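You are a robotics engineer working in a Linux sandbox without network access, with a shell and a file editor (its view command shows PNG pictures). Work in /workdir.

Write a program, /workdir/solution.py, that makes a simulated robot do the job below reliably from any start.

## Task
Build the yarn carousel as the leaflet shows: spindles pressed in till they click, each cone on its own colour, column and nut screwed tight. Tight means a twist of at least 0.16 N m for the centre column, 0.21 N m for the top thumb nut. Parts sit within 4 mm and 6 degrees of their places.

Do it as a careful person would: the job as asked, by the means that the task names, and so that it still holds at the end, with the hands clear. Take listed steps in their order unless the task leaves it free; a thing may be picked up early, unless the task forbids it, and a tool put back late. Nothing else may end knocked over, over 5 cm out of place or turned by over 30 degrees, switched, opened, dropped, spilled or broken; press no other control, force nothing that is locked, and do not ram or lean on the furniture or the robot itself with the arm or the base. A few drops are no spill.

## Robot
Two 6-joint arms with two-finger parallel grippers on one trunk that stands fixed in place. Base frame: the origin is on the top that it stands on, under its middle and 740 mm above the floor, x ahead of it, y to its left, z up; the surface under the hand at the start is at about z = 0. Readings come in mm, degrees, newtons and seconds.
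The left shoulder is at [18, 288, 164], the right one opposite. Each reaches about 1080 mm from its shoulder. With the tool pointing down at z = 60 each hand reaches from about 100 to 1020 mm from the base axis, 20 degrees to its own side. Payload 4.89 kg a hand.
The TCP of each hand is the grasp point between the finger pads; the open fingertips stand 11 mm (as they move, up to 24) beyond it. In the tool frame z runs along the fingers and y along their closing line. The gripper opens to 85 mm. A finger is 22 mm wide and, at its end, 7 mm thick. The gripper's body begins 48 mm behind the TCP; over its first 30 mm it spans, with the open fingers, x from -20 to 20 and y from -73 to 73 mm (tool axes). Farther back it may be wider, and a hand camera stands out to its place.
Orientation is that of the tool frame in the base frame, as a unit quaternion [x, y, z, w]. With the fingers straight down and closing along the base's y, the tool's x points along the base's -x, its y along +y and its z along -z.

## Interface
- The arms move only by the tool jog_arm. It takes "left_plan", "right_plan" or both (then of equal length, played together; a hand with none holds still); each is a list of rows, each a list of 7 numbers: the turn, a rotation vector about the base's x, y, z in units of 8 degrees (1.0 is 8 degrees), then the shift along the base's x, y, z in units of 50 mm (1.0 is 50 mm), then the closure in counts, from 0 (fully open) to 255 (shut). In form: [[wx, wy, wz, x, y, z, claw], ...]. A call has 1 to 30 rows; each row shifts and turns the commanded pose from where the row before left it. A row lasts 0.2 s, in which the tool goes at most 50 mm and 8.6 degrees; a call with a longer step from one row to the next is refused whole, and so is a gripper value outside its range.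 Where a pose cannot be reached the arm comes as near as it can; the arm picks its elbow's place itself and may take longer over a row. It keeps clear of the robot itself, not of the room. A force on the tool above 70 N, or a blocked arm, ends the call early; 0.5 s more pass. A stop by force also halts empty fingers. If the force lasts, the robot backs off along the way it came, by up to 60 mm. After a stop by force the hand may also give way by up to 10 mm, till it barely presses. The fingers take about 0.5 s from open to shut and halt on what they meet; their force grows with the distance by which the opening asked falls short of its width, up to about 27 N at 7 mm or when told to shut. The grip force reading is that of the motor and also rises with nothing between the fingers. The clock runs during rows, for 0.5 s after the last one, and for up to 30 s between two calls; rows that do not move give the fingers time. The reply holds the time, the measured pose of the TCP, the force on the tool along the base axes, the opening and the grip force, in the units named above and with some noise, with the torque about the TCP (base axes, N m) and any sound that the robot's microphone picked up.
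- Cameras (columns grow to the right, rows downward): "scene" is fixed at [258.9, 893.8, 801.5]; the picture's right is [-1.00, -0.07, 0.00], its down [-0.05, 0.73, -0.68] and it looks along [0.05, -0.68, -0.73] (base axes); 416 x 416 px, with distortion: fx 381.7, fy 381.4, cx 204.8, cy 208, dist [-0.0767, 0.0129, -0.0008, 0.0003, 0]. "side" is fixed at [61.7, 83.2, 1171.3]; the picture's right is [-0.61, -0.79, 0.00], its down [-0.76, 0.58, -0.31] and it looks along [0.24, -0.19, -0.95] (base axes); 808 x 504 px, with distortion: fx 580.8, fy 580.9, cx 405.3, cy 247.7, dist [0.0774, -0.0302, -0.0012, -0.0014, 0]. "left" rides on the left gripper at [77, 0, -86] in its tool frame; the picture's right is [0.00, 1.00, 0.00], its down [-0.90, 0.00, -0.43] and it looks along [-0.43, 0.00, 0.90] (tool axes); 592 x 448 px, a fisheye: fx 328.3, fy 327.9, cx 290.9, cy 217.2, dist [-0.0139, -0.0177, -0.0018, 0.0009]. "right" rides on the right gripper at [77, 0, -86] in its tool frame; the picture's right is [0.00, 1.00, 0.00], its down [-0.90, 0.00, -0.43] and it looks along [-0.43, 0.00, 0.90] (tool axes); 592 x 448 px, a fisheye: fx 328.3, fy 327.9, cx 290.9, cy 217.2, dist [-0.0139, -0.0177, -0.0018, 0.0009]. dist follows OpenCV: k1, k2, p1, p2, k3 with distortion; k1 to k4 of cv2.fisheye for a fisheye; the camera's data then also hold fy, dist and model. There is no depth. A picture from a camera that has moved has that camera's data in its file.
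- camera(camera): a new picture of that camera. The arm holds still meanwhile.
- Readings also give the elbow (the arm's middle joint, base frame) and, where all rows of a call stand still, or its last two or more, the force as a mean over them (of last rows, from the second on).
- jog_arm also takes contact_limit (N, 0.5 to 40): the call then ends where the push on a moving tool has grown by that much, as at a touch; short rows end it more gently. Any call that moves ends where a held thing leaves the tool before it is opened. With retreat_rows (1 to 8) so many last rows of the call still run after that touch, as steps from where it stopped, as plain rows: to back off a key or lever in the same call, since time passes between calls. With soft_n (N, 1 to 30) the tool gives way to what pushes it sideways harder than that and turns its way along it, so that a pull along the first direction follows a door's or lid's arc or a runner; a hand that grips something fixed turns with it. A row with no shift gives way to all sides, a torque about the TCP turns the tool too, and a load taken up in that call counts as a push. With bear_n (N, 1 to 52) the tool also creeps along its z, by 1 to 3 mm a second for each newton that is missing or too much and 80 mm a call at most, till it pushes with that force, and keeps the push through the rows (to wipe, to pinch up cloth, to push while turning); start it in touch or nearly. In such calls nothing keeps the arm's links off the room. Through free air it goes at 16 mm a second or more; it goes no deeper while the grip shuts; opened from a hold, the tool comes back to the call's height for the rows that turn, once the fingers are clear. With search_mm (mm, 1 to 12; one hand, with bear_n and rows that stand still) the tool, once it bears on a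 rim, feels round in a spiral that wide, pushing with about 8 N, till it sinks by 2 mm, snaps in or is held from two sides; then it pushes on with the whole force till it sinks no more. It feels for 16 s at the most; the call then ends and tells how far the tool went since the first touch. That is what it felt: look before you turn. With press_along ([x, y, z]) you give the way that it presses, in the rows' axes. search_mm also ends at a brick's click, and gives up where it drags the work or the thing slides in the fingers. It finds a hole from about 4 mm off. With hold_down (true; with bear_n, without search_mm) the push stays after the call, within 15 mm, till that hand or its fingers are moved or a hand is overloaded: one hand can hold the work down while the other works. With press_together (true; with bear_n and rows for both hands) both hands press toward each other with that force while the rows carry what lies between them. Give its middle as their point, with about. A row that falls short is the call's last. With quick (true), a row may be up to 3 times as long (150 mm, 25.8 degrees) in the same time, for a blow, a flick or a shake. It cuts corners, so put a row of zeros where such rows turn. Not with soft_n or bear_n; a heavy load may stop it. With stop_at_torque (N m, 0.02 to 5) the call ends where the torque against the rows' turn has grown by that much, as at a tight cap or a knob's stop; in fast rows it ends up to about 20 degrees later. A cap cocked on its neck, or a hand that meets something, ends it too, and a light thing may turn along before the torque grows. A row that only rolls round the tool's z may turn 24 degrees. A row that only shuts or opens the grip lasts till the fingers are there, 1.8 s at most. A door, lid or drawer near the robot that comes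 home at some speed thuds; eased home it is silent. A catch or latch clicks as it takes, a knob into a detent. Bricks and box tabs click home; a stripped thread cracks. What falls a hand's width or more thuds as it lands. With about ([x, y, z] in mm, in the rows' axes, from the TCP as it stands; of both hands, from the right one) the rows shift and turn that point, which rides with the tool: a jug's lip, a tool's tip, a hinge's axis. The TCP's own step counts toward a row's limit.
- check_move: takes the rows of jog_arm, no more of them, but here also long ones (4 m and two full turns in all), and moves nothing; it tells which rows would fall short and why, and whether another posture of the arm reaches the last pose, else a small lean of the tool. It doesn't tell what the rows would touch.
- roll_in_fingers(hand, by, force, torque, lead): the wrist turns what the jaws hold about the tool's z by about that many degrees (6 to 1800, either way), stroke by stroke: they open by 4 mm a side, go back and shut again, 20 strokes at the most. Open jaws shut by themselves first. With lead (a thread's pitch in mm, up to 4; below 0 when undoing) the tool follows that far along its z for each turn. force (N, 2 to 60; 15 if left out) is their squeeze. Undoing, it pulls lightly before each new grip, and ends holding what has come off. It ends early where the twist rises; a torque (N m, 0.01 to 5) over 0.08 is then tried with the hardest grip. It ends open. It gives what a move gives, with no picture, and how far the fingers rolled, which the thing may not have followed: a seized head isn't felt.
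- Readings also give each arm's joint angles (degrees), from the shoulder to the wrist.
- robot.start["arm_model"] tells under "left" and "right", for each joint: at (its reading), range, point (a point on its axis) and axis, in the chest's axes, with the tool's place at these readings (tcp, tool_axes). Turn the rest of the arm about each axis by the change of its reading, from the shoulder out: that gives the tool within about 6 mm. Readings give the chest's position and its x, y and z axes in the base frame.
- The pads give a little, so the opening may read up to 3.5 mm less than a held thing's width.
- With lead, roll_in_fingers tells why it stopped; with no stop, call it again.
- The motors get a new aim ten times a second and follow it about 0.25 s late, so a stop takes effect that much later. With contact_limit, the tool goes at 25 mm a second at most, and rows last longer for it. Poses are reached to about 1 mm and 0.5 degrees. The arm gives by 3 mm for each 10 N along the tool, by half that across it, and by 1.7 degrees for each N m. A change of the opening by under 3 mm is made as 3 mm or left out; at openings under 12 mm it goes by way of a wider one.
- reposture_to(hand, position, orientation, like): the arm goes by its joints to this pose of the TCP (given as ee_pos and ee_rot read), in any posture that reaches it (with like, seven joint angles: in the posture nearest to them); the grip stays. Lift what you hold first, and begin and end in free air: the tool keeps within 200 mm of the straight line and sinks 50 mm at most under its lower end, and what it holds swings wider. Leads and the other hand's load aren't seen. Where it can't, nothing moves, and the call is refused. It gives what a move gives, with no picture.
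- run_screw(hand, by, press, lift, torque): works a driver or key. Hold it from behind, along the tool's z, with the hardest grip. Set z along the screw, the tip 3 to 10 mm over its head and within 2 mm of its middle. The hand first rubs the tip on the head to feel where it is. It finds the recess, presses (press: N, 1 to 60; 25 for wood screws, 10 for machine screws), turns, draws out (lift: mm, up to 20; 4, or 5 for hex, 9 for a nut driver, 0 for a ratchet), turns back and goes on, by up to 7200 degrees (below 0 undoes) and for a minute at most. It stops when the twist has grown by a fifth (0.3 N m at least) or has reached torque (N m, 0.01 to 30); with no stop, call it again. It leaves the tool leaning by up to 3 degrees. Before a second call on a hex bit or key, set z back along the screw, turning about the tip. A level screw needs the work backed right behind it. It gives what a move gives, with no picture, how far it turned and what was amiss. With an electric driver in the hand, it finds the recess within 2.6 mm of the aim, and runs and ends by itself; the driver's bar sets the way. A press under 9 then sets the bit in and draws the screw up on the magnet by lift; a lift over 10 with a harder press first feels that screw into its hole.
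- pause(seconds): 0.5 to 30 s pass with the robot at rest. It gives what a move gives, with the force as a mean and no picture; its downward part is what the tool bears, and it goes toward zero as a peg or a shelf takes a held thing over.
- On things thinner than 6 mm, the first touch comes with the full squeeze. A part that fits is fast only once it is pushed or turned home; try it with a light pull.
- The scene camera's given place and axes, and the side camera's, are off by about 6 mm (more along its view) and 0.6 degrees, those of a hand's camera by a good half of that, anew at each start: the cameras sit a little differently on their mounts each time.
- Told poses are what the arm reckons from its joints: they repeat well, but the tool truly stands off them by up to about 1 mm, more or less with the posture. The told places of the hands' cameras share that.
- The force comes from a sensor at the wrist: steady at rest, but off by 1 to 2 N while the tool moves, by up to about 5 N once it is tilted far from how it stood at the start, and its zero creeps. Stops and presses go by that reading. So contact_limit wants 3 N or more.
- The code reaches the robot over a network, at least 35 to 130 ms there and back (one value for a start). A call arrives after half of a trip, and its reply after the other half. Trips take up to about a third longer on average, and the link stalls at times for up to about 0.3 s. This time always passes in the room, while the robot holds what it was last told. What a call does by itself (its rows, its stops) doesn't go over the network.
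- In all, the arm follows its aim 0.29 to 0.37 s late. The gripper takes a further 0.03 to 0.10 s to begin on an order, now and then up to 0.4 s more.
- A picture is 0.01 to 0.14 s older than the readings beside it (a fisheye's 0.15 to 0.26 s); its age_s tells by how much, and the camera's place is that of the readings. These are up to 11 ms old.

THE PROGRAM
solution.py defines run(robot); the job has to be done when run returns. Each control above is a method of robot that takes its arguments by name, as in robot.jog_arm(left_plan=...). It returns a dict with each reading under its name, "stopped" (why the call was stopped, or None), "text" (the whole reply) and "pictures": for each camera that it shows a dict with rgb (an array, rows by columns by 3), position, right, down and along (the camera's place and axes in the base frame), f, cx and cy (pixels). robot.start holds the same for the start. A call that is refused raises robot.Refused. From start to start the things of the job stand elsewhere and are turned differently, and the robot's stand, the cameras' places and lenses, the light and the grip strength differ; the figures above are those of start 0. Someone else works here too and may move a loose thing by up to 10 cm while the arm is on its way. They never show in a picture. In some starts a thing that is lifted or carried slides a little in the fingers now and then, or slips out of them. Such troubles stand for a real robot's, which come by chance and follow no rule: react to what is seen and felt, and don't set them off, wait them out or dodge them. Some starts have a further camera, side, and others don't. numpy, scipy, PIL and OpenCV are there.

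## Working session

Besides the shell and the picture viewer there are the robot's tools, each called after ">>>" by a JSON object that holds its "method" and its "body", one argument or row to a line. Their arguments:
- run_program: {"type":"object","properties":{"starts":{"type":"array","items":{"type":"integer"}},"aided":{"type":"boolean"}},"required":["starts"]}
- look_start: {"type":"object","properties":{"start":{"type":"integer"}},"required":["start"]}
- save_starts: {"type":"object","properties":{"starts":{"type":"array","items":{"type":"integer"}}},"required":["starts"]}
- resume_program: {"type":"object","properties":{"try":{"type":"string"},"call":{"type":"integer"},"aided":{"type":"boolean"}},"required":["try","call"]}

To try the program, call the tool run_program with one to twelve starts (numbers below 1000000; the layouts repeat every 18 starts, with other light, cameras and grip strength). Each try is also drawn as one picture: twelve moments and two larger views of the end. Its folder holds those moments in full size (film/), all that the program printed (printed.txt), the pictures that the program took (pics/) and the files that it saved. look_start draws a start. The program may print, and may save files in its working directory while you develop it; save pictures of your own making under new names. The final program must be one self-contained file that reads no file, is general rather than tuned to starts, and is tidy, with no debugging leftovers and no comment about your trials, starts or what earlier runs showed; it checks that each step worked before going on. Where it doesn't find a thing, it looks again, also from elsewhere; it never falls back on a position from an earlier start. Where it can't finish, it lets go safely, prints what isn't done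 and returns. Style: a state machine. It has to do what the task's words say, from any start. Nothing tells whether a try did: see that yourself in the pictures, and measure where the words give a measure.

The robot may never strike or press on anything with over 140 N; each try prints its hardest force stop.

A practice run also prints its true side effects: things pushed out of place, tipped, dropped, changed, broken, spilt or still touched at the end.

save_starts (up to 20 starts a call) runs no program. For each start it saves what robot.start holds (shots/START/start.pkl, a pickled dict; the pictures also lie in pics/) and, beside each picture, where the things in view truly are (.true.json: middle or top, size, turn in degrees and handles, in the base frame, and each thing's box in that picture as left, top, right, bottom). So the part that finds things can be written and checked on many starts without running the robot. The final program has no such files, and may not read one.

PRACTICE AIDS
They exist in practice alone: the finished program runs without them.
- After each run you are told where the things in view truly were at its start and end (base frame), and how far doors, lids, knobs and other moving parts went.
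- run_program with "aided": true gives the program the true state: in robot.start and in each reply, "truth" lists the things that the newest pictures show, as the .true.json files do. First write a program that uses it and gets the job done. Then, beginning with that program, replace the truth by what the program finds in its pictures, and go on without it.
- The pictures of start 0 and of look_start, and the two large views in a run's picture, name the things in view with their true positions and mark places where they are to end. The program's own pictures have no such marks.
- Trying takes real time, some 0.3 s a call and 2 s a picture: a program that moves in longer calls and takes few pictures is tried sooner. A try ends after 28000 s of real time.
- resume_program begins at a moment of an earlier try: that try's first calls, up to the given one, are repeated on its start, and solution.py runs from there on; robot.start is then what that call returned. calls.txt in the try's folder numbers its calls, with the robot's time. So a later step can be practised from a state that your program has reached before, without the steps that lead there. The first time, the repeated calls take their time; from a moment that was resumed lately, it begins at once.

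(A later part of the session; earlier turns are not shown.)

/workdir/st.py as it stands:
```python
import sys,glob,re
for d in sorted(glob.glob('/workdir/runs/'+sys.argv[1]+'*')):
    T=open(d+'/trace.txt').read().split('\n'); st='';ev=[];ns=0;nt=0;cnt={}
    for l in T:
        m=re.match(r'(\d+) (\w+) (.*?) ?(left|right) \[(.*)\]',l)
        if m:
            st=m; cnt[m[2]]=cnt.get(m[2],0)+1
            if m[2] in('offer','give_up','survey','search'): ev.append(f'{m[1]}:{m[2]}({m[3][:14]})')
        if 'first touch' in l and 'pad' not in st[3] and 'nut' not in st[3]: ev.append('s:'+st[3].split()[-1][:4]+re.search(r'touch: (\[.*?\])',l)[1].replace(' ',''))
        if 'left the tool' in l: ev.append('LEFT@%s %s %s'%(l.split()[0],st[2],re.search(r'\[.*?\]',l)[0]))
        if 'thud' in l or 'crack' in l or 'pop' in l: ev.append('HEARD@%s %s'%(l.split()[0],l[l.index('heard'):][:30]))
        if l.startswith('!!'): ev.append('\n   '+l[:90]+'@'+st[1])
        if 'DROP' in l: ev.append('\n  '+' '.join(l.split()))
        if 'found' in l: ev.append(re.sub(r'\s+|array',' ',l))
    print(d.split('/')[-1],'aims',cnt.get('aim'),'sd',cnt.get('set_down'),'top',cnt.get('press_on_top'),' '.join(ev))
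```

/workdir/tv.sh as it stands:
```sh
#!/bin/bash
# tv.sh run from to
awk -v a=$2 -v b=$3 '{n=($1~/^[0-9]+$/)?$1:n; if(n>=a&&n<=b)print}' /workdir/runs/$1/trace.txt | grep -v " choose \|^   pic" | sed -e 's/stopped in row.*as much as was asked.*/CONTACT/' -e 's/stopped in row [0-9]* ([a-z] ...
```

>>> {"method": "run_program", "body": {
  "starts": [63,64,65,66,67,68,69,70],
  "aided": true
}}

```text
start 63: the program ran to its end; ended at 1227 s after 502 calls; force stops 0; side effects: none; picture: runs/032_start63/film.png
truly, at the start (base frame, mm): iron foot middle [361.0, 57.0, 34.0], turned -95.0 degrees; thrust ring middle [250.0, 552.0, 4.0], turned 5.0 degrees; turntable middle [276.0, 290.0, 17.0], turned 51.0 degrees; yarn cone middle [222.0, 78.0, 32.0], turned -4.0 degrees; yarn cone middle [255.0, -74.0, 32.0], turned -9.0 degrees; yarn cone middle [268.0, -307.0, 32.0], turned 44.0 degrees; yarn cone middle [572.0, -308.0, 32.0], turned 166.0 degrees; yarn cone middle [319.0, -404.0, 32.0], turned -133.0 degrees; yarn cone middle [50.0, -204.0, 32.0], turned -156.0 degrees; yarn guide middle [527.0, 471.0, 8.0], turned -43.0 degrees; felt needle pad middle [313.0, -182.0, 8.0], turned -171.0 degrees; centre column middle [435.0, 205.0, 64.0], turned -19.0 degrees; cone spindle middle [400.0, -107.0, 56.0], turned 3.0 degrees; cone spindle middle [402.0, -149.0, 56.0], turned 3.0 degrees; cone spindle middle [405.0, -191.0, 56.0], turned 3.0 degrees; cone spindle middle [407.0, -233.0, 56.0], turned 3.0 degrees
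truly, at the end (base frame, mm): iron foot middle [358.0, 54.0, 34.0], turned -95.0 degrees; thrust ring middle [358.0, 54.0, 16.0], turned -108.0 degrees; turntable middle [358.0, 54.0, 37.0], turned 19.0 degrees; yarn cone middle [417.0, 75.0, 68.0], turned 50.0 degrees; yarn cone middle [255.0, -74.0, 32.0], turned -9.0 degrees; yarn cone middle [268.0, -307.0, 32.0], turned 44.0 degrees; yarn cone middle [572.0, -308.0, 32.0], turned 166.0 degrees; yarn cone middle [319.0, -404.0, 32.0], turned -133.0 degrees; yarn cone middle [50.0, -204.0, 32.0], turned -156.0 degrees; yarn guide middle [358.0, 54.0, 148.0], turned -105.0 degrees; felt needle pad middle [358.0, 54.0, 164.0], turned -143.0 degrees; centre column middle [358.0, 54.0, 119.0], turned -39.0 degrees; cone spindle middle [417.0, 74.0, 68.0], turned 68.0 degrees; cone spindle middle [370.0, 115.0, 68.0], turned -21.0 degrees; cone spindle middle [405.0, -191.0, 56.0], turned 3.0 degrees; cone spindle middle [407.0, -233.0, 56.0], turned 3.0 degrees
thrust ring: the hand was stopped
thrust ring: it is not seen at its place
spindle on red: the carry was cut short
red cone: the carry was cut short
thumb nut: the carry was cut short
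thumb nut: the carry was cut short
left: []

start 64: the program ran to its end; ended at 1132 s after 437 calls; force stops 0; side effects: none; picture: runs/032_start64/film.png
truly, at the start (base frame, mm): iron foot middle [282.0, 83.0, 34.0], turned 0.0 degrees; thrust ring middle [453.0, 102.0, 4.0], turned 109.0 degrees; turntable middle [238.0, 307.0, 17.0], turned 161.0 degrees; yarn cone middle [106.0, 28.0, 32.0], turned -39.0 degrees; yarn cone middle [253.0, -211.0, 32.0], turned 121.0 degrees; yarn cone middle [560.0, -273.0, 32.0], turned 65.0 degrees; yarn cone middle [522.0, -169.0, 32.0], turned 123.0 degrees; yarn cone middle [111.0, -111.0, 32.0], turned -80.0 degrees; yarn cone middle [328.0, -104.0, 32.0], turned 37.0 degrees; yarn guide middle [468.0, 466.0, 8.0], turned -41.0 degrees; felt needle pad middle [249.0, -449.0, 8.0], turned -21.0 degrees; centre column middle [438.0, 327.0, 64.0], turned 4.0 degrees; cone spindle middle [414.0, -59.0, 56.0], turned 5.0 degrees; cone spindle middle [418.0, -101.0, 56.0], turned 5.0 degrees; cone spindle middle [422.0, -143.0, 56.0], turned 5.0 degrees; cone spindle middle [426.0, -185.0, 56.0], turned 5.0 degrees
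truly, at the end (base frame, mm): iron foot middle [283.0, 83.0, 34.0], turned 0.0 degrees; thrust ring middle [283.0, 83.0, 16.0], turned 144.0 degrees; turntable middle [283.0, 83.0, 37.0], turned 119.0 degrees; yarn cone middle [254.0, 137.0, 68.0], turned -31.0 degrees; yarn cone middle [253.0, -211.0, 32.0], turned 121.0 degrees; yarn cone middle [560.0, -273.0, 32.0], turned 65.0 degrees; yarn cone middle [522.0, -169.0, 32.0], turned 123.0 degrees; yarn cone middle [111.0, -111.0, 32.0], turned -80.0 degrees; yarn cone middle [328.0, -104.0, 32.0], turned 37.0 degrees; yarn guide middle [283.0, 83.0, 148.0], turned -124.0 degrees; felt needle pad middle [283.0, 83.0, 164.0], turned 62.0 degrees; centre column middle [283.0, 83.0, 119.0], turned -36.0 degrees; cone spindle middle [253.0, 137.0, 68.0], turned -127.0 degrees; cone spindle middle [221.0, 84.0, 68.0], turned -5.0 degrees; cone spindle middle [422.0, -143.0, 56.0], turned 5.0 degrees; cone spindle middle [426.0, -185.0, 56.0], turned 5.0 degrees
thrust ring: the carry was cut short
spindle on red: the carry was cut short
red cone: the carry was cut short
left: []

start 65: the program ran to its end; ended at 1391 s after 566 calls; force stops 0; side effects: none; picture: runs/032_start65/film.png
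truly, at the start (base frame, mm): iron foot middle [324.0, -91.0, 34.0], turned 1.0 degrees; thrust ring middle [207.0, 265.0, 4.0], turned -124.0 degrees; turntable middle [155.0, 102.0, 17.0], turned 4.0 degrees; yarn cone middle [608.0, -434.0, 32.0], turned -158.0 degrees; yarn cone middle [276.0, -256.0, 32.0], turned -85.0 degrees; yarn cone middle [186.0, -345.0, 32.0], turned -27.0 degrees; yarn cone middle [190.0, -117.0, 32.0], turned -141.0 degrees; yarn cone middle [166.0, -241.0, 32.0], turned -176.0 degrees; yarn cone middle [297.0, -640.0, 32.0], turned 52.0 degrees; yarn guide middle [339.0, 214.0, 8.0], turned 170.0 degrees; felt needle pad middle [254.0, -506.0, 8.0], turned -11.0 degrees; centre column middle [412.0, 101.0, 64.0], turned 38.0 degrees; cone spindle middle [435.0, -275.0, 56.0], turned 0.0 degrees; cone spindle middle [435.0, -317.0, 56.0], turned 0.0 degrees; cone spindle middle [435.0, -359.0, 56.0], turned 0.0 degrees; cone spindle middle [435.0, -401.0, 56.0], turned 0.0 degrees
truly, at the end (base frame, mm): iron foot middle [324.0, -92.0, 34.0], turned 1.0 degrees; thrust ring middle [324.0, -92.0, 16.0], turned -171.0 degrees; turntable middle [324.0, -92.0, 37.0], turned 0.0 degrees; yarn cone middle [386.0, -92.0, 68.0], turned -99.0 degrees; yarn cone middle [276.0, -256.0, 32.0], turned -85.0 degrees; yarn cone middle [186.0, -345.0, 32.0], turned -27.0 degrees; yarn cone middle [190.0, -117.0, 32.0], turned -141.0 degrees; yarn cone middle [166.0, -241.0, 32.0], turned -176.0 degrees; yarn cone middle [297.0, -640.0, 32.0], turned 52.0 degrees; yarn guide middle [324.0, -92.0, 148.0], turned -1.0 degrees; felt needle pad middle [324.0, -92.0, 164.0], turned 73.0 degrees; centre column middle [324.0, -92.0, 119.0], turned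 -20.0 degrees; cone spindle middle [386.0, -92.0, 68.0], turned -166.0 degrees; cone spindle middle [355.0, -38.0, 68.0], turned -153.0 degrees; cone spindle middle [434.0, -359.0, 56.0], turned 0.0 degrees; cone spindle middle [435.0, -401.0, 56.0], turned 0.0 degrees
spindle on red: the carry was cut short
spindle on orange: the carry was cut short
red cone: the carry was cut short
centre column: the carry was cut short
yarn guide: the carry was cut short
thumb nut: the carry was cut short
left: []

start 66: the program ran to its end; ended at 1243 s after 702 calls; force stops 0; side effects: none; picture: runs/032_start66/film.png
truly, at the start (base frame, mm): iron foot middle [186.0, 108.0, 34.0], turned 94.0 degrees; thrust ring middle [249.0, 467.0, 4.0], turned 160.0 degrees; turntable middle [341.0, 307.0, 17.0], turned 88.0 degrees; yarn cone middle [380.0, 79.0, 32.0], turned 163.0 degrees; yarn cone middle [536.0, -233.0, 32.0], turned -46.0 degrees; yarn cone middle [256.0, -300.0, 32.0], turned -175.0 degrees; yarn cone middle [330.0, -143.0, 32.0], turned -16.0 degrees; yarn cone middle [629.0, -303.0, 32.0], turned -61.0 degrees; yarn cone middle [213.0, -214.0, 32.0], turned -26.0 degrees; yarn guide middle [424.0, 497.0, 8.0], turned 8.0 degrees; felt needle pad middle [353.0, -226.0, 8.0], turned -43.0 degrees; centre column middle [486.0, 352.0, 64.0], turned -18.0 degrees; cone spindle middle [435.0, -75.0, 56.0], turned 0.0 degrees; cone spindle middle [435.0, -117.0, 56.0], turned 0.0 degrees; cone spindle middle [435.0, -159.0, 56.0], turned 0.0 degrees; cone spindle middle [435.0, -201.0, 56.0], turned 0.0 degrees
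truly, at the end (base frame, mm): iron foot middle [186.0, 109.0, 34.0], turned 93.0 degrees; thrust ring middle [186.0, 108.0, 16.0], turned 88.0 degrees; turntable middle [185.0, 108.0, 37.0], turned 39.0 degrees; yarn cone middle [234.0, 147.0, 68.0], turned 156.0 degrees; yarn cone middle [536.0, -233.0, 32.0], turned -46.0 degrees; yarn cone middle [256.0, -300.0, 32.0], turned -175.0 degrees; yarn cone middle [330.0, -143.0, 32.0], turned -16.0 degrees; yarn cone middle [629.0, -303.0, 32.0], turned -61.0 degrees; yarn cone middle [213.0, -214.0, 32.0], turned -26.0 degrees; yarn guide middle [185.0, 108.0, 148.0], turned -84.0 degrees; felt needle pad middle [185.0, 109.0, 164.0], turned -7.0 degrees; centre column middle [186.0, 109.0, 119.0], turned -73.0 degrees; cone spindle middle [234.0, 147.0, 68.0], turned 0.0 degrees; cone spindle middle [161.0, -101.0, 44.0], turned -41.0 degrees; cone spindle middle [434.0, -159.0, 56.0], turned 0.0 degrees; cone spindle middle [435.0, -201.0, 56.0], turned 0.0 degrees
spindle on red: the carry was cut short
spindle on orange: the carry was cut short
spindle on orange: there is no way to its place
spindle on orange: there is no way to its place
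spindle on orange: there is no way to its place
spindle on orange: there is no way to its place
spindle on orange: there is no way to its place
spindle on orange: there is no way to its place
spindle on orange: there is no way to its place
spindle on orange: there is no way to its place
spindle on orange: there is no way to its place
spindle on orange: there is no way to its place
spindle on orange: there is no way to its place
spindle on orange: there is no way to its place
spindle on orange: there is no way to its place
spindle on orange: there is no way to its place
GAVE UP spindle on orange
red cone: the carry was cut short
felt pad: the carry was cut short
thumb nut: the carry was cut short
left: []

start 67: the program ran to its end; ended at 1353 s after 548 calls; force stops 0; side effects: none; picture: runs/032_start67/film.png
truly, at the start (base frame, mm): iron foot middle [361.0, -53.0, 34.0], turned 177.0 degrees; thrust ring middle [448.0, 310.0, 4.0], turned -169.0 degrees; turntable middle [198.0, 182.0, 17.0], turned -73.0 degrees; yarn cone middle [95.0, -185.0, 32.0], turned -133.0 degrees; yarn cone middle [345.0, -215.0, 32.0], turned 27.0 degrees; yarn cone middle [575.0, -353.0, 32.0], turned -93.0 degrees; yarn cone middle [398.0, -556.0, 32.0], turned 146.0 degrees; yarn cone middle [216.0, -215.0, 32.0], turned 46.0 degrees; yarn cone middle [91.0, -87.0, 32.0], turned 177.0 degrees; yarn guide middle [292.0, 435.0, 8.0], turned -90.0 degrees; felt needle pad middle [294.0, -420.0, 8.0], turned 80.0 degrees; centre column middle [466.0, 241.0, 64.0], turned -20.0 degrees; cone spindle middle [430.0, -179.0, 56.0], turned -4.0 degrees; cone spindle middle [427.0, -221.0, 56.0], turned -4.0 degrees; cone spindle middle [424.0, -263.0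, 56.0], turned -4.0 degrees; cone spindle middle [421.0, -305.0, 56.0], turned -4.0 degrees
truly, at the end (base frame, mm): iron foot middle [361.0, -53.0, 34.0], turned 177.0 degrees; thrust ring middle [361.0, -53.0, 16.0], turned 50.0 degrees; turntable middle [361.0, -53.0, 37.0], turned -81.0 degrees; yarn cone middle [371.0, -114.0, 68.0], turned -134.0 degrees; yarn cone middle [344.0, -215.0, 32.0], turned 27.0 degrees; yarn cone middle [575.0, -353.0, 32.0], turned -93.0 degrees; yarn cone middle [398.0, -556.0, 32.0], turned 146.0 degrees; yarn cone middle [216.0, -215.0, 32.0], turned 46.0 degrees; yarn cone middle [91.0, -87.0, 32.0], turned 177.0 degrees; yarn guide middle [361.0, -53.0, 148.0], turned -87.0 degrees; felt needle pad middle [361.0, -52.0, 164.0], turned 177.0 degrees; centre column middle [361.0, -53.0, 119.0], turned -68.0 degrees; cone spindle middle [371.0, -114.0, 68.0], turned -76.0 degrees; cone spindle middle [419.0, -75.0, 68.0], turned 11.0 degrees; cone spindle middle [424.0, -263.0, 56.0], turned -4.0 degrees; cone spindle middle [421.0, -305.0, 56.0], turned -4.0 degrees
thrust ring: the carry was cut short
spindle on red: the carry was cut short
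spindle on orange: the carry was cut short
red cone: the carry was cut short
felt pad: the carry was cut short
thumb nut: the carry was cut short
left: []

start 68: the program ran to its end; ended at 1212 s after 491 calls; force stops 0; side effects: none; picture: runs/032_start68/film.png
truly, at the start (base frame, mm): iron foot middle [303.0, -126.0, 34.0], turned 4.0 degrees; thrust ring middle [252.0, 273.0, 4.0], turned -142.0 degrees; turntable middle [217.0, 87.0, 17.0], turned -7.0 degrees; yarn cone middle [327.0, -595.0, 32.0], turned -85.0 degrees; yarn cone middle [394.0, -271.0, 32.0], turned 103.0 degrees; yarn cone middle [202.0, -529.0, 32.0], turned -147.0 degrees; yarn cone middle [445.0, -167.0, 32.0], turned 40.0 degrees; yarn cone middle [481.0, -406.0, 32.0], turned 111.0 degrees; yarn cone middle [152.0, -211.0, 32.0], turned -164.0 degrees; yarn guide middle [420.0, 389.0, 8.0], turned 54.0 degrees; felt needle pad middle [59.0, -165.0, 8.0], turned -99.0 degrees; centre column middle [467.0, 102.0, 64.0], turned 4.0 degrees; cone spindle middle [290.0, -339.0, 56.0], turned 26.0 degrees; cone spindle middle [309.0, -377.0, 56.0], turned 26.0 degrees; cone spindle middle [327.0, -415.0, 56.0], turned 26.0 degrees; cone spindle middle [345.0, -453.0, 56.0], turned 26.0 degrees
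truly, at the end (base frame, mm): iron foot middle [303.0, -126.0, 34.0], turned 4.0 degrees; thrust ring middle [302.0, -126.0, 16.0], turned 163.0 degrees; turntable middle [302.0, -126.0, 37.0], turned -17.0 degrees; yarn cone middle [361.0, -144.0, 68.0], turned 25.0 degrees; yarn cone middle [394.0, -271.0, 32.0], turned 103.0 degrees; yarn cone middle [202.0, -529.0, 32.0], turned -147.0 degrees; yarn cone middle [445.0, -167.0, 32.0], turned 40.0 degrees; yarn cone middle [481.0, -406.0, 32.0], turned 111.0 degrees; yarn cone middle [152.0, -211.0, 32.0], turned -164.0 degrees; yarn guide middle [303.0, -126.0, 148.0], turned -14.0 degrees; felt needle pad middle [302.0, -126.0, 164.0], turned -103.0 degrees; centre column middle [303.0, -126.0, 119.0], turned 21.0 degrees; cone spindle middle [361.0, -145.0, 68.0], turned 71.0 degrees; cone spindle middle [348.0, -84.0, 68.0], turned 108.0 degrees; cone spindle middle [328.0, -414.0, 56.0], turned 25.0 degrees; cone spindle middle [346.0, -452.0, 56.0], turned 25.0 degrees
spindle on red: the carry was cut short
spindle on orange: the carry was cut short
red cone: the carry was cut short
centre column: the carry was cut short
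thumb nut: the carry was cut short
left: []

start 69: the program ran to its end; ended at 1346 s after 582 calls; force stops 0; side effects: none; picture: runs/032_start69/film.png
truly, at the start (base frame, mm): iron foot middle [273.0, -57.0, 34.0], turned -12.0 degrees; thrust ring middle [263.0, 429.0, 4.0], turned -86.0 degrees; turntable middle [109.0, 209.0, 17.0], turned 82.0 degrees; yarn cone middle [392.0, 189.0, 32.0], turned 58.0 degrees; yarn cone middle [220.0, -201.0, 32.0], turned -98.0 degrees; yarn cone middle [346.0, -311.0, 32.0], turned -71.0 degrees; yarn cone middle [507.0, -387.0, 32.0], turned -75.0 degrees; yarn cone middle [473.0, -513.0, 32.0], turned 25.0 degrees; yarn cone middle [344.0, -558.0, 32.0], turned 102.0 degrees; yarn guide middle [487.0, 357.0, 8.0], turned -167.0 degrees; felt needle pad middle [319.0, -228.0, 8.0], turned -28.0 degrees; centre column middle [488.0, 216.0, 64.0], turned -23.0 degrees; cone spindle middle [431.0, -184.0, 56.0], turned 3.0 degrees; cone spindle middle [433.0, -226.0, 56.0], turned 3.0 degrees; cone spindle middle [435.0, -268.0, 56.0], turned 3.0 degrees; cone spindle middle [438.0, -310.0, 56.0], turned 3.0 degrees
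truly, at the end (base frame, mm): iron foot middle [273.0, -57.0, 34.0], turned -12.0 degrees; thrust ring middle [273.0, -58.0, 16.0], turned -170.0 degrees; turntable middle [273.0, -58.0, 37.0], turned 24.0 degrees; yarn cone middle [330.0, -32.0, 68.0], turned 72.0 degrees; yarn cone middle [220.0, -201.0, 32.0], turned -98.0 degrees; yarn cone middle [346.0, -311.0, 32.0], turned -71.0 degrees; yarn cone middle [507.0, -387.0, 32.0], turned -75.0 degrees; yarn cone middle [473.0, -513.0, 32.0], turned 25.0 degrees; yarn cone middle [344.0, -558.0, 32.0], turned 102.0 degrees; yarn guide middle [273.0, -57.0, 148.0], turned 24.0 degrees; felt needle pad middle [273.0, -58.0, 164.0], turned 23.0 degrees; centre column middle [273.0, -57.0, 119.0], turned 101.0 degrees; cone spindle middle [330.0, -33.0, 68.0], turned 21.0 degrees; cone spindle middle [280.0, 4.0, 68.0], turned -20.0 degrees; cone spindle middle [436.0, -268.0, 56.0], turned 3.0 degrees; cone spindle middle [438.0, -310.0, 56.0], turned 3.0 degrees
turntable: the hand was stopped
turntable: the carry was cut short
spindle on red: the carry was cut short
red cone: the carry was cut short
centre column: the carry was cut short
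yarn guide: the carry was cut short
thumb nut: the carousel is not seen
left: []

start 70: the program ran to its end; ended at 1246 s after 511 calls; force stops 0; side effects: none; picture: runs/032_start70/film.png
truly, at the start (base frame, mm): iron foot middle [283.0, -107.0, 34.0], turned 0.0 degrees; thrust ring middle [332.0, 233.0, 4.0], turned 94.0 degrees; turntable middle [144.0, 117.0, 17.0], turned 2.0 degrees; yarn cone middle [218.0, -319.0, 32.0], turned -133.0 degrees; yarn cone middle [433.0, -130.0, 32.0], turned 78.0 degrees; yarn cone middle [302.0, -231.0, 32.0], turned -106.0 degrees; yarn cone middle [139.0, -538.0, 32.0], turned 27.0 degrees; yarn cone middle [310.0, -649.0, 32.0], turned -169.0 degrees; yarn cone middle [579.0, -379.0, 32.0], turned -16.0 degrees; yarn guide middle [447.0, 221.0, 8.0], turned 165.0 degrees; felt needle pad middle [338.0, -495.0, 8.0], turned 49.0 degrees; centre column middle [389.0, 84.0, 64.0], turned 4.0 degrees; cone spindle middle [435.0, -275.0, 56.0], turned 0.0 degrees; cone spindle middle [435.0, -317.0, 56.0], turned 0.0 degrees; cone spindle middle [435.0, -359.0, 56.0], turned 0.0 degrees; cone spindle middle [435.0, -401.0, 56.0], turned 0.0 degrees
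truly, at the end (base frame, mm): iron foot middle [282.0, -107.0, 34.0], turned 0.0 degrees; thrust ring middle [283.0, -107.0, 16.0], turned 49.0 degrees; turntable middle [282.0, -108.0, 37.0], turned -39.0 degrees; yarn cone middle [331.0, -147.0, 68.0], turned 101.0 degrees; yarn cone middle [433.0, -130.0, 32.0], turned 78.0 degrees; yarn cone middle [302.0, -231.0, 32.0], turned -106.0 degrees; yarn cone middle [139.0, -538.0, 32.0], turned 27.0 degrees; yarn cone middle [310.0, -649.0, 32.0], turned -169.0 degrees; yarn cone middle [579.0, -379.0, 32.0], turned -16.0 degrees; yarn guide middle [282.0, -107.0, 148.0], turned 78.0 degrees; felt needle pad middle [282.0, -107.0, 164.0], turned 129.0 degrees; centre column middle [282.0, -107.0, 119.0], turned -20.0 degrees; cone spindle middle [330.0, -146.0, 68.0], turned -48.0 degrees; cone spindle middle [340.0, -85.0, 68.0], turned -74.0 degrees; cone spindle middle [435.0, -359.0, 56.0], turned 0.0 degrees; cone spindle middle [435.0, -401.0, 56.0], turned 0.0 degrees
turntable: the carry was cut short
spindle on red: the carry was cut short
spindle on orange: the carry was cut short
spindle on orange: the carry was cut short
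red cone: the carry was cut short
thumb nut: it did not go on
left: []
```

```bash
cd /workdir && python3 st.py 032_start66 | cut -c1-400 | head -12; grep -n "no way" runs/032_start66/trace.txt | head -2; ./tv.sh 032_start66 195 290 200 | head -90
```

```text
032_start66 aims 18 sd 4 top 1 s:turn[-1.1,0.8,-32.2] 
  DROP spindle on red 1 [434.9 -74.5 203.9] HEARD@132 heard: thud 
   !! spindle on red: the carry was cut short@129 135:search(spindle on red)  found ( ([434.2, -74.6, 11.8]),  ([ -0.2, 0.3, 100. ])) 
  DROP spindle on orange 8 [273.8 27.2 204.1] HEARD@221 heard: thud 
   !! spindle on orange: the carry was cut short@211 224:search(spindle on ora)  found ( ([272.8, 27.8, 0. ]),  ([ 0., 0., 100.])) 
   !! spindle on orange: there is no way to its place@247 
   !! spindle on orange: there is no way to its place@261 
   !! spindle on orange: there is no way to its place@275 
   !! spindle on orange: there is no way to its place@289 
   !! spindle on orange: there is no way to its place@303 
   !! spindle on orange: there is no way to its place@317 
   !! spindle on orange: there is no way to its place@331 
187:!! spindle on orange: there is no way to its place
204:!! spindle on orange: there is no way to its place
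195 press_on_top spindle on red right [232.3 148.6 156.5 61.8 -0.1]
 202 right 349.8 [234.4, 151.4, 133.0] F [0.7, 1.0, 26.2] op 0.0 [28.0] heard: snap
203 approach spindle on orange right [232.3 149.1 155.9 61.7 0.3]
205 aim spindle on orange right [ 434.8 -116.4 147.7 75. 0. ]
206 take spindle on orange right [ 434.8 -116.4 147.7 75. 0. ]
 208 right 361.1 [433.7, -116.0, 94.5] F [0.1, -0.4, 0.7] op 34.1 [8.0] 
 211 right 365.8 [434.3, -115.7, 124.1] F [0.0, -0.4, -0.6] op 12.0 [12.0] 
 held [ 0.3 0. 82.5] -0.0 under 41.6 op 12.0
211 carry spindle on orange right [ 433.6 -116.2 123.7 75. 0. ]
 check ['right hand would fall short: row 12, 13, 14, 15, 16, 17, 18, 19, 20, 21, 22, 23, 24, 25, 26, 27, 28, 29 (row 12: the arm would mee']
 check ['right hand would fall short: row 15, 19, 20, 23, 24, 27, 28 (row 15: the arm would meet the other arm; short by 4.0 mm and 0.0 deg']
 check ['right hand would fall short: row 13, 15, 16, 19, 20, 22, 23, 24, 26, 27, 28 (row 13: the arm would meet the other arm; short by 10']
 check ['right hand would fall short: row 13, 14, 15, 16, 18, 19, 20, 22, 23, 24, 26, 27, 28 (row 13: the arm would meet the other arm; sho']
 check ['right hand would fall short: row 12, 13, 14, 15, 16, 17, 18, 19, 20, 21, 22, 23, 24, 25, 26, 27, 28, 29 (row 12: the arm would mee']
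 check ['right hand would fall short: row 13, 14, 15, 16, 17, 18, 19, 20, 21, 22, 23, 24, 25, 26, 27, 28, 29 (row 13: the arm would meet th']
 check ['right hand would fall short: row 12, 13, 14, 15, 16, 17, 18, 19, 20, 21, 22, 23, 24, 25, 26, 27, 28, 29 (row 12: the arm would mee']
 DROP spindle on orange 8 [273.8 27.2 204.1]
 221 right 373.1 [278.4, 32.6, 204.1] F [0.5, -0.6, 0.2] op 24.4 [] heard: thud
!! spindle on orange: the carry was cut short
222 recover spindle on orange right [278.2 32.5 203.7 70.6 -0. ]
224 search spindle on orange right [278.3 32.4 254.1 70.8 0.2]
 found (array([272.8, 27.8, 0. ]), array([ 0., 0., 100.]))
 cpu 19
239 approach spindle on orange right [ 306.7 45. 172.3 -156.3 10. ]
241 aim spindle on orange right [272.8 27.8 135.7 45. 0. ]
242 take spindle on orange right [272.8 27.8 135.7 45. 0. ]
 244 right 430.2 [273.8, 27.6, 80.3] F [0.3, -0.2, 0.5] op 34.1 [8.0] 
 247 right 434.7 [273.4, 27.5, 110.5] F [0.5, -0.2, -0.5] op 12.0 [12.0] 
 held [ 0.3 0. 80.3] -0.3 under 30.2 op 12.0
247 carry spindle on orange right [272.9 27.2 111.7 45. 0. ]
 check ['right hand would fall short: row 12, 13, 15, 19 (row 12: the arm would meet the other arm; short by 4.0 mm and 2.0 degrees; no cle']
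 check ['right hand would fall short: row 12, 13, 14, 15, 16, 17, 18, 19, 20, 21, 22, 23, 24, 25, 26, 27, 28, 29 (row 12: the arm would mee']
 check ['right hand would fall short: row 13, 14, 15, 16, 19, 23 (row 13: the arm would meet the other arm; short by 25.0 mm and 0.0 degree']
 check ['right hand would fall short: row 12, 13, 15, 19 (row 12: the arm would meet the other arm; short by 3.0 mm and 1.0 degrees; no cle']
 check ['right hand would fall short: row 13, 15, 16, 19, 20, 23, 24, 27, 28 (row 13: the arm would meet the other arm; short by 11.0 mm an']
 check ['right hand would fall short: row 13, 15, 19 (row 13: the arm would meet the other arm; short by 20.0 mm and 0.0 degrees; no clear ']
 check ['right hand would fall short: row 13, 14, 15, 16, 17, 18, 19, 20, 21, 22, 23, 24, 25, 26, 27, 28, 29 (row 13: the arm would meet th']
 check ['right hand would fall short: row 12, 13, 18, 22, 26 (row 12: the arm would meet the other arm; short by 4.0 mm and 2.0 degrees; no']
 check ['right hand would fall short: row 12, 13, 14, 15, 16, 17, 18, 19, 20, 21, 22, 23, 24, 25, 26, 27, 28, 29 (row 12: the arm would mee']
 check ['right hand would fall short: row 13, 14, 15, 16, 17, 18, 19, 20, 21, 22, 23, 24, 25, 26, 27, 28, 29 (row 13: the arm would meet th']
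 check ['right hand would fall short: row 12, 13, 18, 22, 26 (row 12: the arm would meet the other arm; short by 3.0 mm and 1.0 degrees; no']
 check ['right hand would fall short: row 13, 14, 15, 16, 17, 18, 19, 20, 21, 22, 23, 24, 25, 26, 27, 28, 29 (row 13: the arm would meet th']
 check ['right hand would fall short: row 13, 18, 22, 26 (row 13: the arm would meet the other arm; short by 20.0 mm and 0.0 degrees; no cl']
 check ['right hand would fall short: row 13, 14, 15, 16, 17, 18, 19, 20, 21, 22, 23, 24, 25, 26, 27, 28, 29 (row 13: the arm would meet th']
!! spindle on orange: there is no way to its place
261 recover spindle on orange right [272.9 27.2 111.7 45. 0. ]
261 carry spindle on orange right [273.4 27.5 110.5 44.6 -0.3]
 check ['right hand would fall short: row 13, 15, 19 (row 13: the arm would meet the other arm; short by 19.0 mm and 0.0 degrees; no clear ']
 check ['right hand would fall short: row 12, 13, 14, 15, 16, 17, 18, 19, 20, 21, 22, 23, 24, 25, 26, 27, 28, 29 (row 12: the arm would mee']
 check ['right hand would fall short: row 13, 14, 15, 16, 19, 23 (row 13: the arm would meet the other arm; short by 20.0 mm and 0.0 degree']
 check ['right hand would fall short: row 13, 15, 19 (row 13: the arm would meet the other arm; short by 19.0 mm and 0.0 degrees; no clear ']
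 check ['right hand would fall short: row 13, 14, 15, 16, 17, 18, 19, 20, 21, 22, 23, 24, 25, 26, 27, 28, 29 (row 13: the arm would meet th']
 check ['right hand would fall short: row 13, 15, 16, 19, 20, 23, 24, 27, 28 (row 13: the arm would meet the other arm; short by 8.0 mm and']
 check ['right hand would fall short: row 13, 15, 19 (row 13: the arm would meet the other arm; short by 18.0 mm and 0.0 degrees; no clear ']
 check ['right hand would fall short: row 13, 18, 22, 26 (row 13: the arm would meet the other arm; short by 19.0 mm and 0.0 degrees; no cl']
 check ['right hand would fall short: row 12, 13, 14, 15, 16, 17, 18, 19, 20, 21, 22, 23, 24, 25, 26, 27, 28, 29 (row 12: the arm would mee']
 check ['right hand would fall short: row 13, 14, 15, 16, 17, 18, 19, 20, 21, 22, 23, 24, 25, 26, 27, 28, 29 (row 13: the arm would meet th']
 check ['right hand would fall short: row 13, 18, 22, 26 (row 13: the arm would meet the other arm; short by 19.0 mm and 0.0 degrees; no cl']
 check ['right hand would fall short: row 13, 14, 15, 16, 17, 18, 19, 20, 21, 22, 23, 24, 25, 26, 27, 28, 29 (row 13: the arm would meet th']
 check ['right hand would fall short: row 13, 14, 15, 16, 17, 18, 19, 20, 21, 22, 23, 24, 25, 26, 27, 28, 29 (row 13: the arm would meet th']
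 check ['right hand would fall short: row 13, 18, 22, 26 (row 13: the arm would meet the other arm; short by 18.0 mm and 0.0 degrees; no cl']
!! spindle on orange: there is no way to its place
275 recover spindle on orange right [273.4 27.5 110.5 44.6 -0.3]
275 carry spindle on orange right [273.4 27.5 110.5 44.6 -0.3]
 check ['right hand would fall short: row 13, 15, 19 (row 13: the arm would meet the other arm; short by 19.0 mm and 0.0 degrees; no clear ']
 check ['right hand would fall short: row 12, 13, 14, 15, 16, 17, 18, 19, 20, 21, 22, 23, 24, 25, 26, 27, 28, 29 (row 12: the arm would mee']
 check ['right hand would fall short: row 13, 14, 15, 16, 19, 23 (row 13: the arm would meet the other arm; short by 20.0 mm and 0.0 degree']
 check ['right hand would fall short: row 13, 15, 19 (row 13: the arm would meet the other arm; short by 19.0 mm and 0.0 degrees; no clear ']
 check ['right hand would fall short: row 13, 14, 15, 16, 17, 18, 19, 20, 21, 22, 23, 24, 25, 26, 27, 28, 29 (row 13: the arm would meet th']
 check ['right hand would fall short: row 13, 15, 16, 19, 20, 23, 24, 27, 28 (row 13: the arm would meet the other arm; short by 8.0 mm and']
 check ['right hand would fall short: row 13, 15, 19 (row 13: the arm would meet the other arm; short by 18.0 mm and 0.0 degrees; no clear ']
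 check ['right hand would fall short: row 13, 18, 22, 26 (row 13: the arm would meet the other arm; short by 19.0 mm and 0.0 degrees; no cl']
 check ['right hand would fall short: row 12, 13, 14, 15, 16, 17, 18, 19, 20, 21, 22, 23, 24, 25, 26, 27, 28, 29 (row 12: the arm would mee']
 check ['right hand would fall short: row 13, 14, 15, 16, 17, 18, 19, 20, 21, 22, 23, 24, 25, 26, 27, 28, 29 (row 13: the arm would meet th']
 check ['right hand would fall short: row 13, 18, 22, 26 (row 13: the arm would meet the other arm; short by 19.0 mm and 0.0 degrees; no cl']
 check ['right hand would fall short: row 13, 14, 15, 16, 17, 18, 19, 20, 21, 22, 23, 24, 25, 26, 27, 28, 29 (row 13: the arm would meet th']
 check ['right hand would fall short: row 13, 14, 15, 16, 17, 18, 19, 20, 21, 22, 23, 24, 25, 26, 27, 28, 29 (row 13: the arm would meet th']
 check ['right hand would fall short: row 13, 18, 22, 26 (row 13: the arm would meet the other arm; short by 18.0 mm and 0.0 degrees; no cl']
!! spindle on orange: there is no way to its place
289 recover spindle on orange right [273.4 27.5 110.5 44.6 -0.3]
289 carry spindle on orange right [273.4 27.5 110.5 44.6 -0.3]
 check ['right hand would fall short: row 13, 15, 19 (row 13: the arm would meet the other arm; short by 19.0 mm and 0.0 degrees; no clear ']
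 check ['right hand would fall short: row 12, 13, 14, 15, 16, 17, 18, 19, 20, 21, 22, 23, 24, 25, 26, 27, 28, 29 (row 12: the arm would mee']
 check ['right hand would fall short: row 13, 14, 15, 16, 19, 23 (row 13: the arm would meet the other arm; short by 20.0 mm and 0.0 degree']
 check ['right hand would fall short: row 13, 15, 19 (row 13: the arm would meet the other arm; short by 19.0 mm and 0.0 degrees; no clear ']
 check ['right hand would fall short: row 13, 14, 15, 16, 17, 18, 19, 20, 21, 22, 23, 24, 25, 26, 27, 28, 29 (row 13: the arm would meet th']
 check ['right hand would fall short: row 13, 15, 16, 19, 20, 23, 24, 27, 28 (row 13: the arm would meet the other arm; short by 8.0 mm and']
 check ['right hand would fall short: row 13, 15, 19 (row 13: the arm would meet the other arm; short by 18.0 mm and 0.0 degrees; no clear ']
 check ['right hand would fall short: row 13, 18, 22, 26 (row 13: the arm would meet the other arm; short by 19.0 mm and 0.0 degrees; no cl']
 check ['right hand would fall short: row 12, 13, 14, 15, 16, 17, 18, 19, 20, 21, 22, 23, 24, 25, 26, 27, 28, 29 (row 12: the arm would mee']
```

```bash
cd /workdir && for k in 63 69 70; do python3 st.py 032_start$k | cut -c1-330; done
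```

```text
032_start63 aims 17 sd 2 top 2 LEFT@72 take [250.2, 552.3, 48.2] 
   !! thrust ring: the hand was stopped@67 74:search(thrust ring)  found ( ([251.9, 548.8, 0. ]),  ([ 0., 0., 100.])) 
   !! thrust ring: it is not seen at its place@120 138:search(thrust ring)  found ( ([358.6, 54.7, 26.2]),  ([ -9.3, -12.3, 98.8])) 
  DROP spindle on red 6 [415.5 -23.1 204.2] HEARD@202 heard: thud 
   !! spindle on red: the carry was cut short@199 205:search(spindle on red)  found ( ([414.8, -23.1, 0. ]),  ([ 0., 0., 100.])) 
  DROP red cone 1 [158.7 54.2 130.6] 
   !! red cone: the carry was cut short@287 293:search(red cone)  found ( ([159.3, 53.1, 0. ]),  ([ 0., 0., 100.])) 
  DROP thumb nut 1 [ 494.2 -296.7 136.6] 
   !! thumb nut: the carry was cut short@396 402:search(thumb nut)  found ( ([ 510.2, -346.4, 6. ]),  ([ 3.5, -5.9, 99.8])) LEFT@445 carry [511.1, -343.0, 143.4] 
   !! thumb nut: the carry was cut short@443 447:search(thumb nut)  found ( ([ 531.3, -310.6, 15.5]),  ([-43.8, -89.9, -1.3])) 
   !! left: []@502
032_start69 aims 16 sd 4 top 2 LEFT@111 take [111.7, 206.1, 72.5] 
   !! turntable: the hand was stopped@106 113:search(turntable)  found ( ([107.4, 206.5, 0. ]),  ([ 0., 0., 100.])) LEFT@142 set_down [136.0, 211.2, 115.0] 
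   !! turntable: the carry was cut short@140 144:search(turntable)  found ( ([116.5, 198.8, 0. ]),  ([ 0., 0., 100.])) s:turn[-0.4,0.7,-32.0] 
  DROP spindle on red 5 [ 402.3 -125. 202.9] HEARD@211 heard: thud 
   !! spindle on red: the carry was cut short@208 214:search(spindle on red)  found ( ([ 403.3, -125. , 0. ]),  ([ 0., 0., 100.])) 
  DROP red cone 5 [385.2 109.5 191.6] HEARD@314 heard: thud 
   !! red cone: the carry was cut short@311 317:search(red cone)  found ( ([376.6, 91.2, 18.9]),  ([-44.3, -89.2, -9.4])) 355:offer(red cone) 
  DROP centre column 1 [486.5 215.6 227.8] HEARD@395 heard: thud 
   !! centre column: the carry was cut short@392 398:search(centre column)  found ( ([483. , 238.5, 12.8]),  ([-11.1, 99.1, 6.9])) 435:offer(centre column) s:colu[-1.3,-0.5,-6.6] LEFT@477 carry [487.3, 361.0, 136.2] 
   !! yarn guide: the carry was cut short@475 479:search(yarn guide)  found ( ([485.6, 369.5, 0. ]),  ([ 0., 0., 100.])) 
   !! thumb nut: the carousel is not seen@562 
   !! left: []@582
032_start70 aims 14 sd 2 top 2 
  DROP turntable 3 [164.9 74.5 181.2] HEARD@98 heard: thud 
   !! turntable: the carry was cut short@95 101:search(turntable)  found ( ([166.4, 73.9, 0. ]),  ([ 0., 0., 100.])) 
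  DROP spindle on red 6 [ 393.4 -210.3 204.6] HEARD@152 heard: thud 
   !! spindle on red: the carry was cut short@149 155:search(spindle on red)  found ( ([ 390.3, -213.7, 0. ]),  ([ 0., 0., 100.])) 
  DROP spindle on orange 3 [ 429. -272.6 203.5] HEARD@209 heard: thud 
   !! spindle on orange: the carry was cut short@206 212:search(spindle on ora)  found ( ([ 419.5, -257.7, 30.9]),  ([ 44.2, 84.5, -30.2])) 249:offer(spindle on ora) LEFT@266 carry [295.6, 82.1, 330.7] HEARD@266 heard: thud / stopped in row 4 
   !! spindle on orange: the carry was cut short@262 268:search(spindle on ora)  found ( ([283.9, 113.7, 0. ]),  ([ 0., 0., 100.])) 
  DROP red cone 8 [ 294.2 -248.9 178.1] 
   !! red cone: the carry was cut short@342 348:search(red cone)  found ( ([ 293.3, -250.5, 17.6]),  ([-39.3, -91.6, -8.5])) 370:offer(red cone) 
   !! thumb nut: it did not go on@487 
   !! left: []@511
```

```bash
cd /workdir && ./tv.sh 032_start63 60 165 190 | grep -v check | head -70; echo; ./tv.sh 032_start69 556 572 190; echo; ./tv.sh 032_start70 480 505 190
```

```text
64 approach thrust ring left [361.8 56.7 145. 51.2 0. ]
66 aim thrust ring left [251.1 559.9 51.4 75. -15. ]
67 take thrust ring left [251.1 559.9 51.4 75. -15. ]
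 69 left 120.0 [250.1, 552.6, 23.8] F [0.5, 0.9, 0.1] op 76.3 [8.0] 
 72 left 124.5 [250.2, 552.3, 48.2] F [0.7, 1.2, 1.2] op 0.0 [12.0] : the held thing left the tool; the commanded pose is now the measured one
 held [-5.2 0. 23.2] -14.9 under 24.4 op 0.0
!! thrust ring: the hand was stopped
72 recover thrust ring left [250.2 552.3 48.2 74.9 -15. ]
74 search thrust ring left [253.6 564.8 96.5 74.9 -15. ]
 found (array([251.9, 548.8, 0. ]), array([ 0., 0., 100.]))
86 approach thrust ring left [ 274.9 585.9 172.3 -134.6 10. ]
88 aim thrust ring left [254. 556.4 51.4 75. -15. ]
89 take thrust ring left [254. 556.4 51.4 75. -15. ]
 91 left 157.6 [253.4, 549.0, 23.5] F [0.5, 0.7, 0.4] op 76.3 [8.0] 
 94 left 162.5 [253.3, 549.3, 52.9] F [-0.2, 0.9, 0.1] op 51.7 [12.0] 
 held [-5.9 0. 22.8] -15.3 under 29.4 op 51.7
94 carry thrust ring left [252.6 549.3 54.3 75. -15. ]
94 set_down thrust ring left [252.6 549.3 54.3 75. -15. ]
 98 left 167.2 [320.9, 559.2, 31.4] F [-0.1, 0.5, 0.2] op 51.7 [6.0] 
 99 left 169.4 [320.8, 559.2, 25.2] F [0.2, 0.6, 1.1] op 51.7 [4.0] CONTACT
101 approach thrust ring left [320.7 559.1 52. 60.7 -12.5]
103 aim thrust ring left [320. 560. 52.1 60. 0. ]
104 take thrust ring left [320. 560. 52.1 60. 0. ]
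 106 left 180.0 [319.7, 559.4, 22.0] F [0.2, -0.1, -0.3] op 75.7 [8.0] 
 109 left 184.8 [319.7, 558.8, 52.2] F [0.0, 0.6, -0.1] op 51.2 [12.0] 
 held [ 0.5 -0. 22. ] 0.1 under 30.2 op 51.2
109 carry thrust ring left [319.8 558.7 52.1 60. 0. ]
112 align thrust ring left [360.6 56.4 115. -35.8 0.1]
 held [ 1. -0.6 22.2] 0.1 under 93.0 op 51.2
113 insert thrust ring left [360.6 56.4 115. -35.8 0.1]
 117 left 200.6 [361.2, 56.6, 69.1] F [-0.1, 0.3, -0.1] op 51.2 [5.0] 
 held [ 1. -0.6 22.2] 0.1 under 46.9 op 51.2
117 slide_home thrust ring left [361.4 55.9 69.4 -35.8 0.1]
 118 left 202.4 [363.4, 59.5, 57.5] F [5.3, 7.1, 1.0] op 34.0 [9.0] CONTACT
 held [ 1. -0.6 22.2] 0.1 under 35.3 op 34.0
118 release thrust ring left [363.4 59.5 57.5 -36.1 0.1]
120 verify thrust ring left [361.2 56.9 67.5 -36.1 -0. ]
!! thrust ring: it is not seen at its place
136 recover thrust ring left [ 376.1 30.6 172.3 -238.9 10. ]
138 search thrust ring left [ 380.4 22.5 220.4 -238.7 10.1]
 found (array([358.6, 54.7, 26.2]), array([ -9.3, -12.3, 98.8]))
154 approach thrust ring left [ 379.9 33.4 172.3 -229.9 10. ]
157 aim thrust ring left [358.1 54. 82.4 -30. 0. ]
158 take thrust ring left [358.1 54. 82.4 -30. 0. ]
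 160 left 271.6 [358.0, 53.9, 47.1] F [0.6, 0.4, 0.2] op 76.3 [8.0] 
 held [-0.3 0. 20.9] -0.8 under 26.2 op 52.9
162 slide_home thrust ring left [358.1 53.8 48.2 -30. 0. ]
 163 left 275.9 [358.5, 54.1, 38.7] F [2.0, 5.0, 3.0] op 52.9 [9.0] 
 164 left 278.2 [358.6, 54.4, 36.0] F [-0.2, 1.1, 0.8] op 52.9 [5.0] CONTACT
 165 left 280.1 [358.4, 54.4, 35.7] F [0.0, 1.1, 0.3] op 52.9 [10.0] CONTACT
 held [-0.3 0. 20.9] -0.8 under 14.8 op 52.9
165 release thrust ring left [358.4 54.4 35.7 -30.1 0.3]

 556 right 1108.8 [360.2, -460.2, 73.4] F [-0.3, -0.5, 0.1] op 53.7 [] head pan, tilt: [-4.7, 60.6]
 557 right 1112.5 [359.6, -460.3, 26.3] F [-0.2, -0.7, 0.3] op 53.7 [8.0] head pan, tilt: [-4.7, 60.6]
 559 right 1115.0 [359.6, -460.3, 26.3] F [-0.3, -0.7, 0.4] op 32.0 [] head pan, tilt: [-4.7, 60.6]
 560 right 1117.4 [359.6, -460.1, 56.3] F [-0.4, -0.5, -0.7] op 32.0 [12.0] head pan, tilt: [-4.7, 60.6]
 held [-0. 0. 26.3] -0.2 under 30.0 op 32.0
560 carry thumb nut right [ 359.7 -459.7 56.3 -30. 0. ]
 562 right 1123.3 [273.5, -58.1, 234.1] F [-0.1, -0.6, -0.5] op 32.0 [] head pan, tilt: [-4.7, 60.6]
562 align thumb nut right [274. -57.5 234.3 39.9 -0.2]
 held [ 0.1 -0.4 26.3] -0.2 under 207.8 op 32.0
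!! thumb nut: the carousel is not seen
563 recover thumb nut right [274. -57.5 234.3 39.9 -0.2]
563 carry thumb nut right [273.5 -58.1 234.1 39.9 -0.2]
 565 right 1126.8 [273.5, -57.2, 233.7] F [-0.1, -0.7, -0.5] op 32.0 [] head pan, tilt: [-4.7, 60.6]
565 align thumb nut right [273.5 -57.3 234.3 80.3 -0.2]
 held [ 0.1 -0.7 26.3] -0.2 under 207.4 op 32.0
566 insert thumb nut right [273.5 -57.3 234.3 80.3 -0.2]
 567 right 1128.3 [273.7, -57.2, 217.2] F [-0.6, -0.2, -0.3] op 32.0 [] head pan, tilt: [-4.7, 60.6]
 568 right 1129.5 [273.6, -57.1, 216.2] F [-0.6, -0.3, -0.1] op 32.0 [] head pan, tilt: [-4.7, 60.6]
 569 right 1130.7 [273.7, -57.1, 215.0] F [-0.4, -0.5, -0.2] op 32.0 [] head pan, tilt: [-4.7, 60.6]
 570 right 1133.5 [273.8, -57.0, 207.0] F [-0.3, -0.7, 1.0] op 32.0 [5.0] head pan, tilt: [-4.7, 60.6] / CONTACT
 571 right 1139.7 [273.2, -54.4, 203.2] F [-0.2, -3.0, 1.0] op 32.0 [6.0, 5.0, [0, 0, -1]] went: [-0.6, 2.6, -3.9] / head pan, tilt: [-4.7, 60.6] / : it sank and bears again, or is held from
 held [ 0.1 -0.7 26.3] -0.2 under 176.9 op 32.0
571 screw thumb nut right [273.2 -54.4 203.2 79.7 -0.3]
 572 right 1141.2 [273.3, -54.5, 203.3] F [-0.6, -1.5, 0.7] op 32.0 [4.0] head pan, tilt: [-4.7, 60.6] / CONTACT

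 481 right 1016.3 [340.5, -339.2, 26.5] F [0.9, -0.8, 0.3] op 53.1 [8.0] 
 484 right 1020.8 [340.1, -339.3, 56.3] F [0.4, -0.9, -1.4] op 31.5 [12.0] 
 held [-0.5 0. 26.5] 0.1 under 29.8 op 31.5
484 carry thumb nut right [ 340.5 -338.7 56.3 -15. 0. ]
486 align thumb nut right [ 281.5 -106.6 234.5 35.1 0.1]
 held [-0.5 0. 26.5] 0.1 under 208.4 op 31.5
487 insert thumb nut right [ 281.5 -106.6 234.5 35.1 0.1]
 491 right 1031.4 [282.4, -106.7, 209.6] F [2.2, -2.2, 0.2] op 31.5 [5.0] CONTACT
 492 right 1036.4 [283.7, -107.8, 208.2] F [0.1, 0.2, 0.5] op 31.5 [6.0, 4.0, [0, 0, -1]] went: [1.2, -0.7, 0.1] / : it sank and bears again, or is held from two sides; the commanded pose is
 held [-0.5 0. 26.5] 0.1 under 181.7 op 31.5
!! thumb nut: it did not go on
492 recover thumb nut right [ 283.7 -107.8 208.2 35.2 0.1]
 493 right 1038.2 [283.5, -107.6, 217.4] F [0.5, -0.4, -1.3] op 31.5 [np.float64(10.5)] 
493 carry thumb nut right [ 283.7 -107.8 217.5 35.2 0.1]
495 align thumb nut right [ 281.3 -106.2 234.5 -4.9 0.1]
 held [-0.4 0.5 28.1] 0.1 under 205.7 op 31.5
496 insert thumb nut right [ 281.3 -106.2 234.5 -4.9 0.1]
 500 right 1046.8 [281.1, -107.1, 211.4] F [1.7, -1.2, 0.4] op 31.5 [5.0] CONTACT
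 501 right 1053.0 [282.8, -107.2, 207.8] F [0.1, -1.8, 0.1] op 31.5 [6.0, 5.0, [0, 0, -1]] went: [1.7, -0.4, -3.1] / : it sank and bears again, or is held from two sides; the commanded pose 
 held [-0.4 0.5 28.1] 0.1 under 179.7 op 31.5
501 screw thumb nut right [ 282.8 -107.2 207.8 -5. 0.3]
 502 right 1054.5 [282.8, -107.6, 207.8] F [0.1, -1.1, -0.4] op 31.5 [4.0] CONTACT
 503 right 1118.8 [282.7, -107.6, 204.7] F [0.7, -0.8, -0.3] op 47.1 [1440, 20, 0.32, 1.25] fingers rolled: 1010.0 / strokes: 7
 504 right 1181.4 [282.5, -108.1, 202.1] F [0.6, -0.6, -0.4] op 47.1 [1440, 20, 0.32, 1.25] fingers rolled: 900.0 / strokes: 6
 505 right 1226.7 [282.4, -107.4, 201.0] F [1.0, -0.5, 0.0] op 46.5 [1440, 20, 0.32, 1.25] fingers rolled: 260.0 / strokes: 5 / stopped: the twist at the wrist rose to the torque asked for
```

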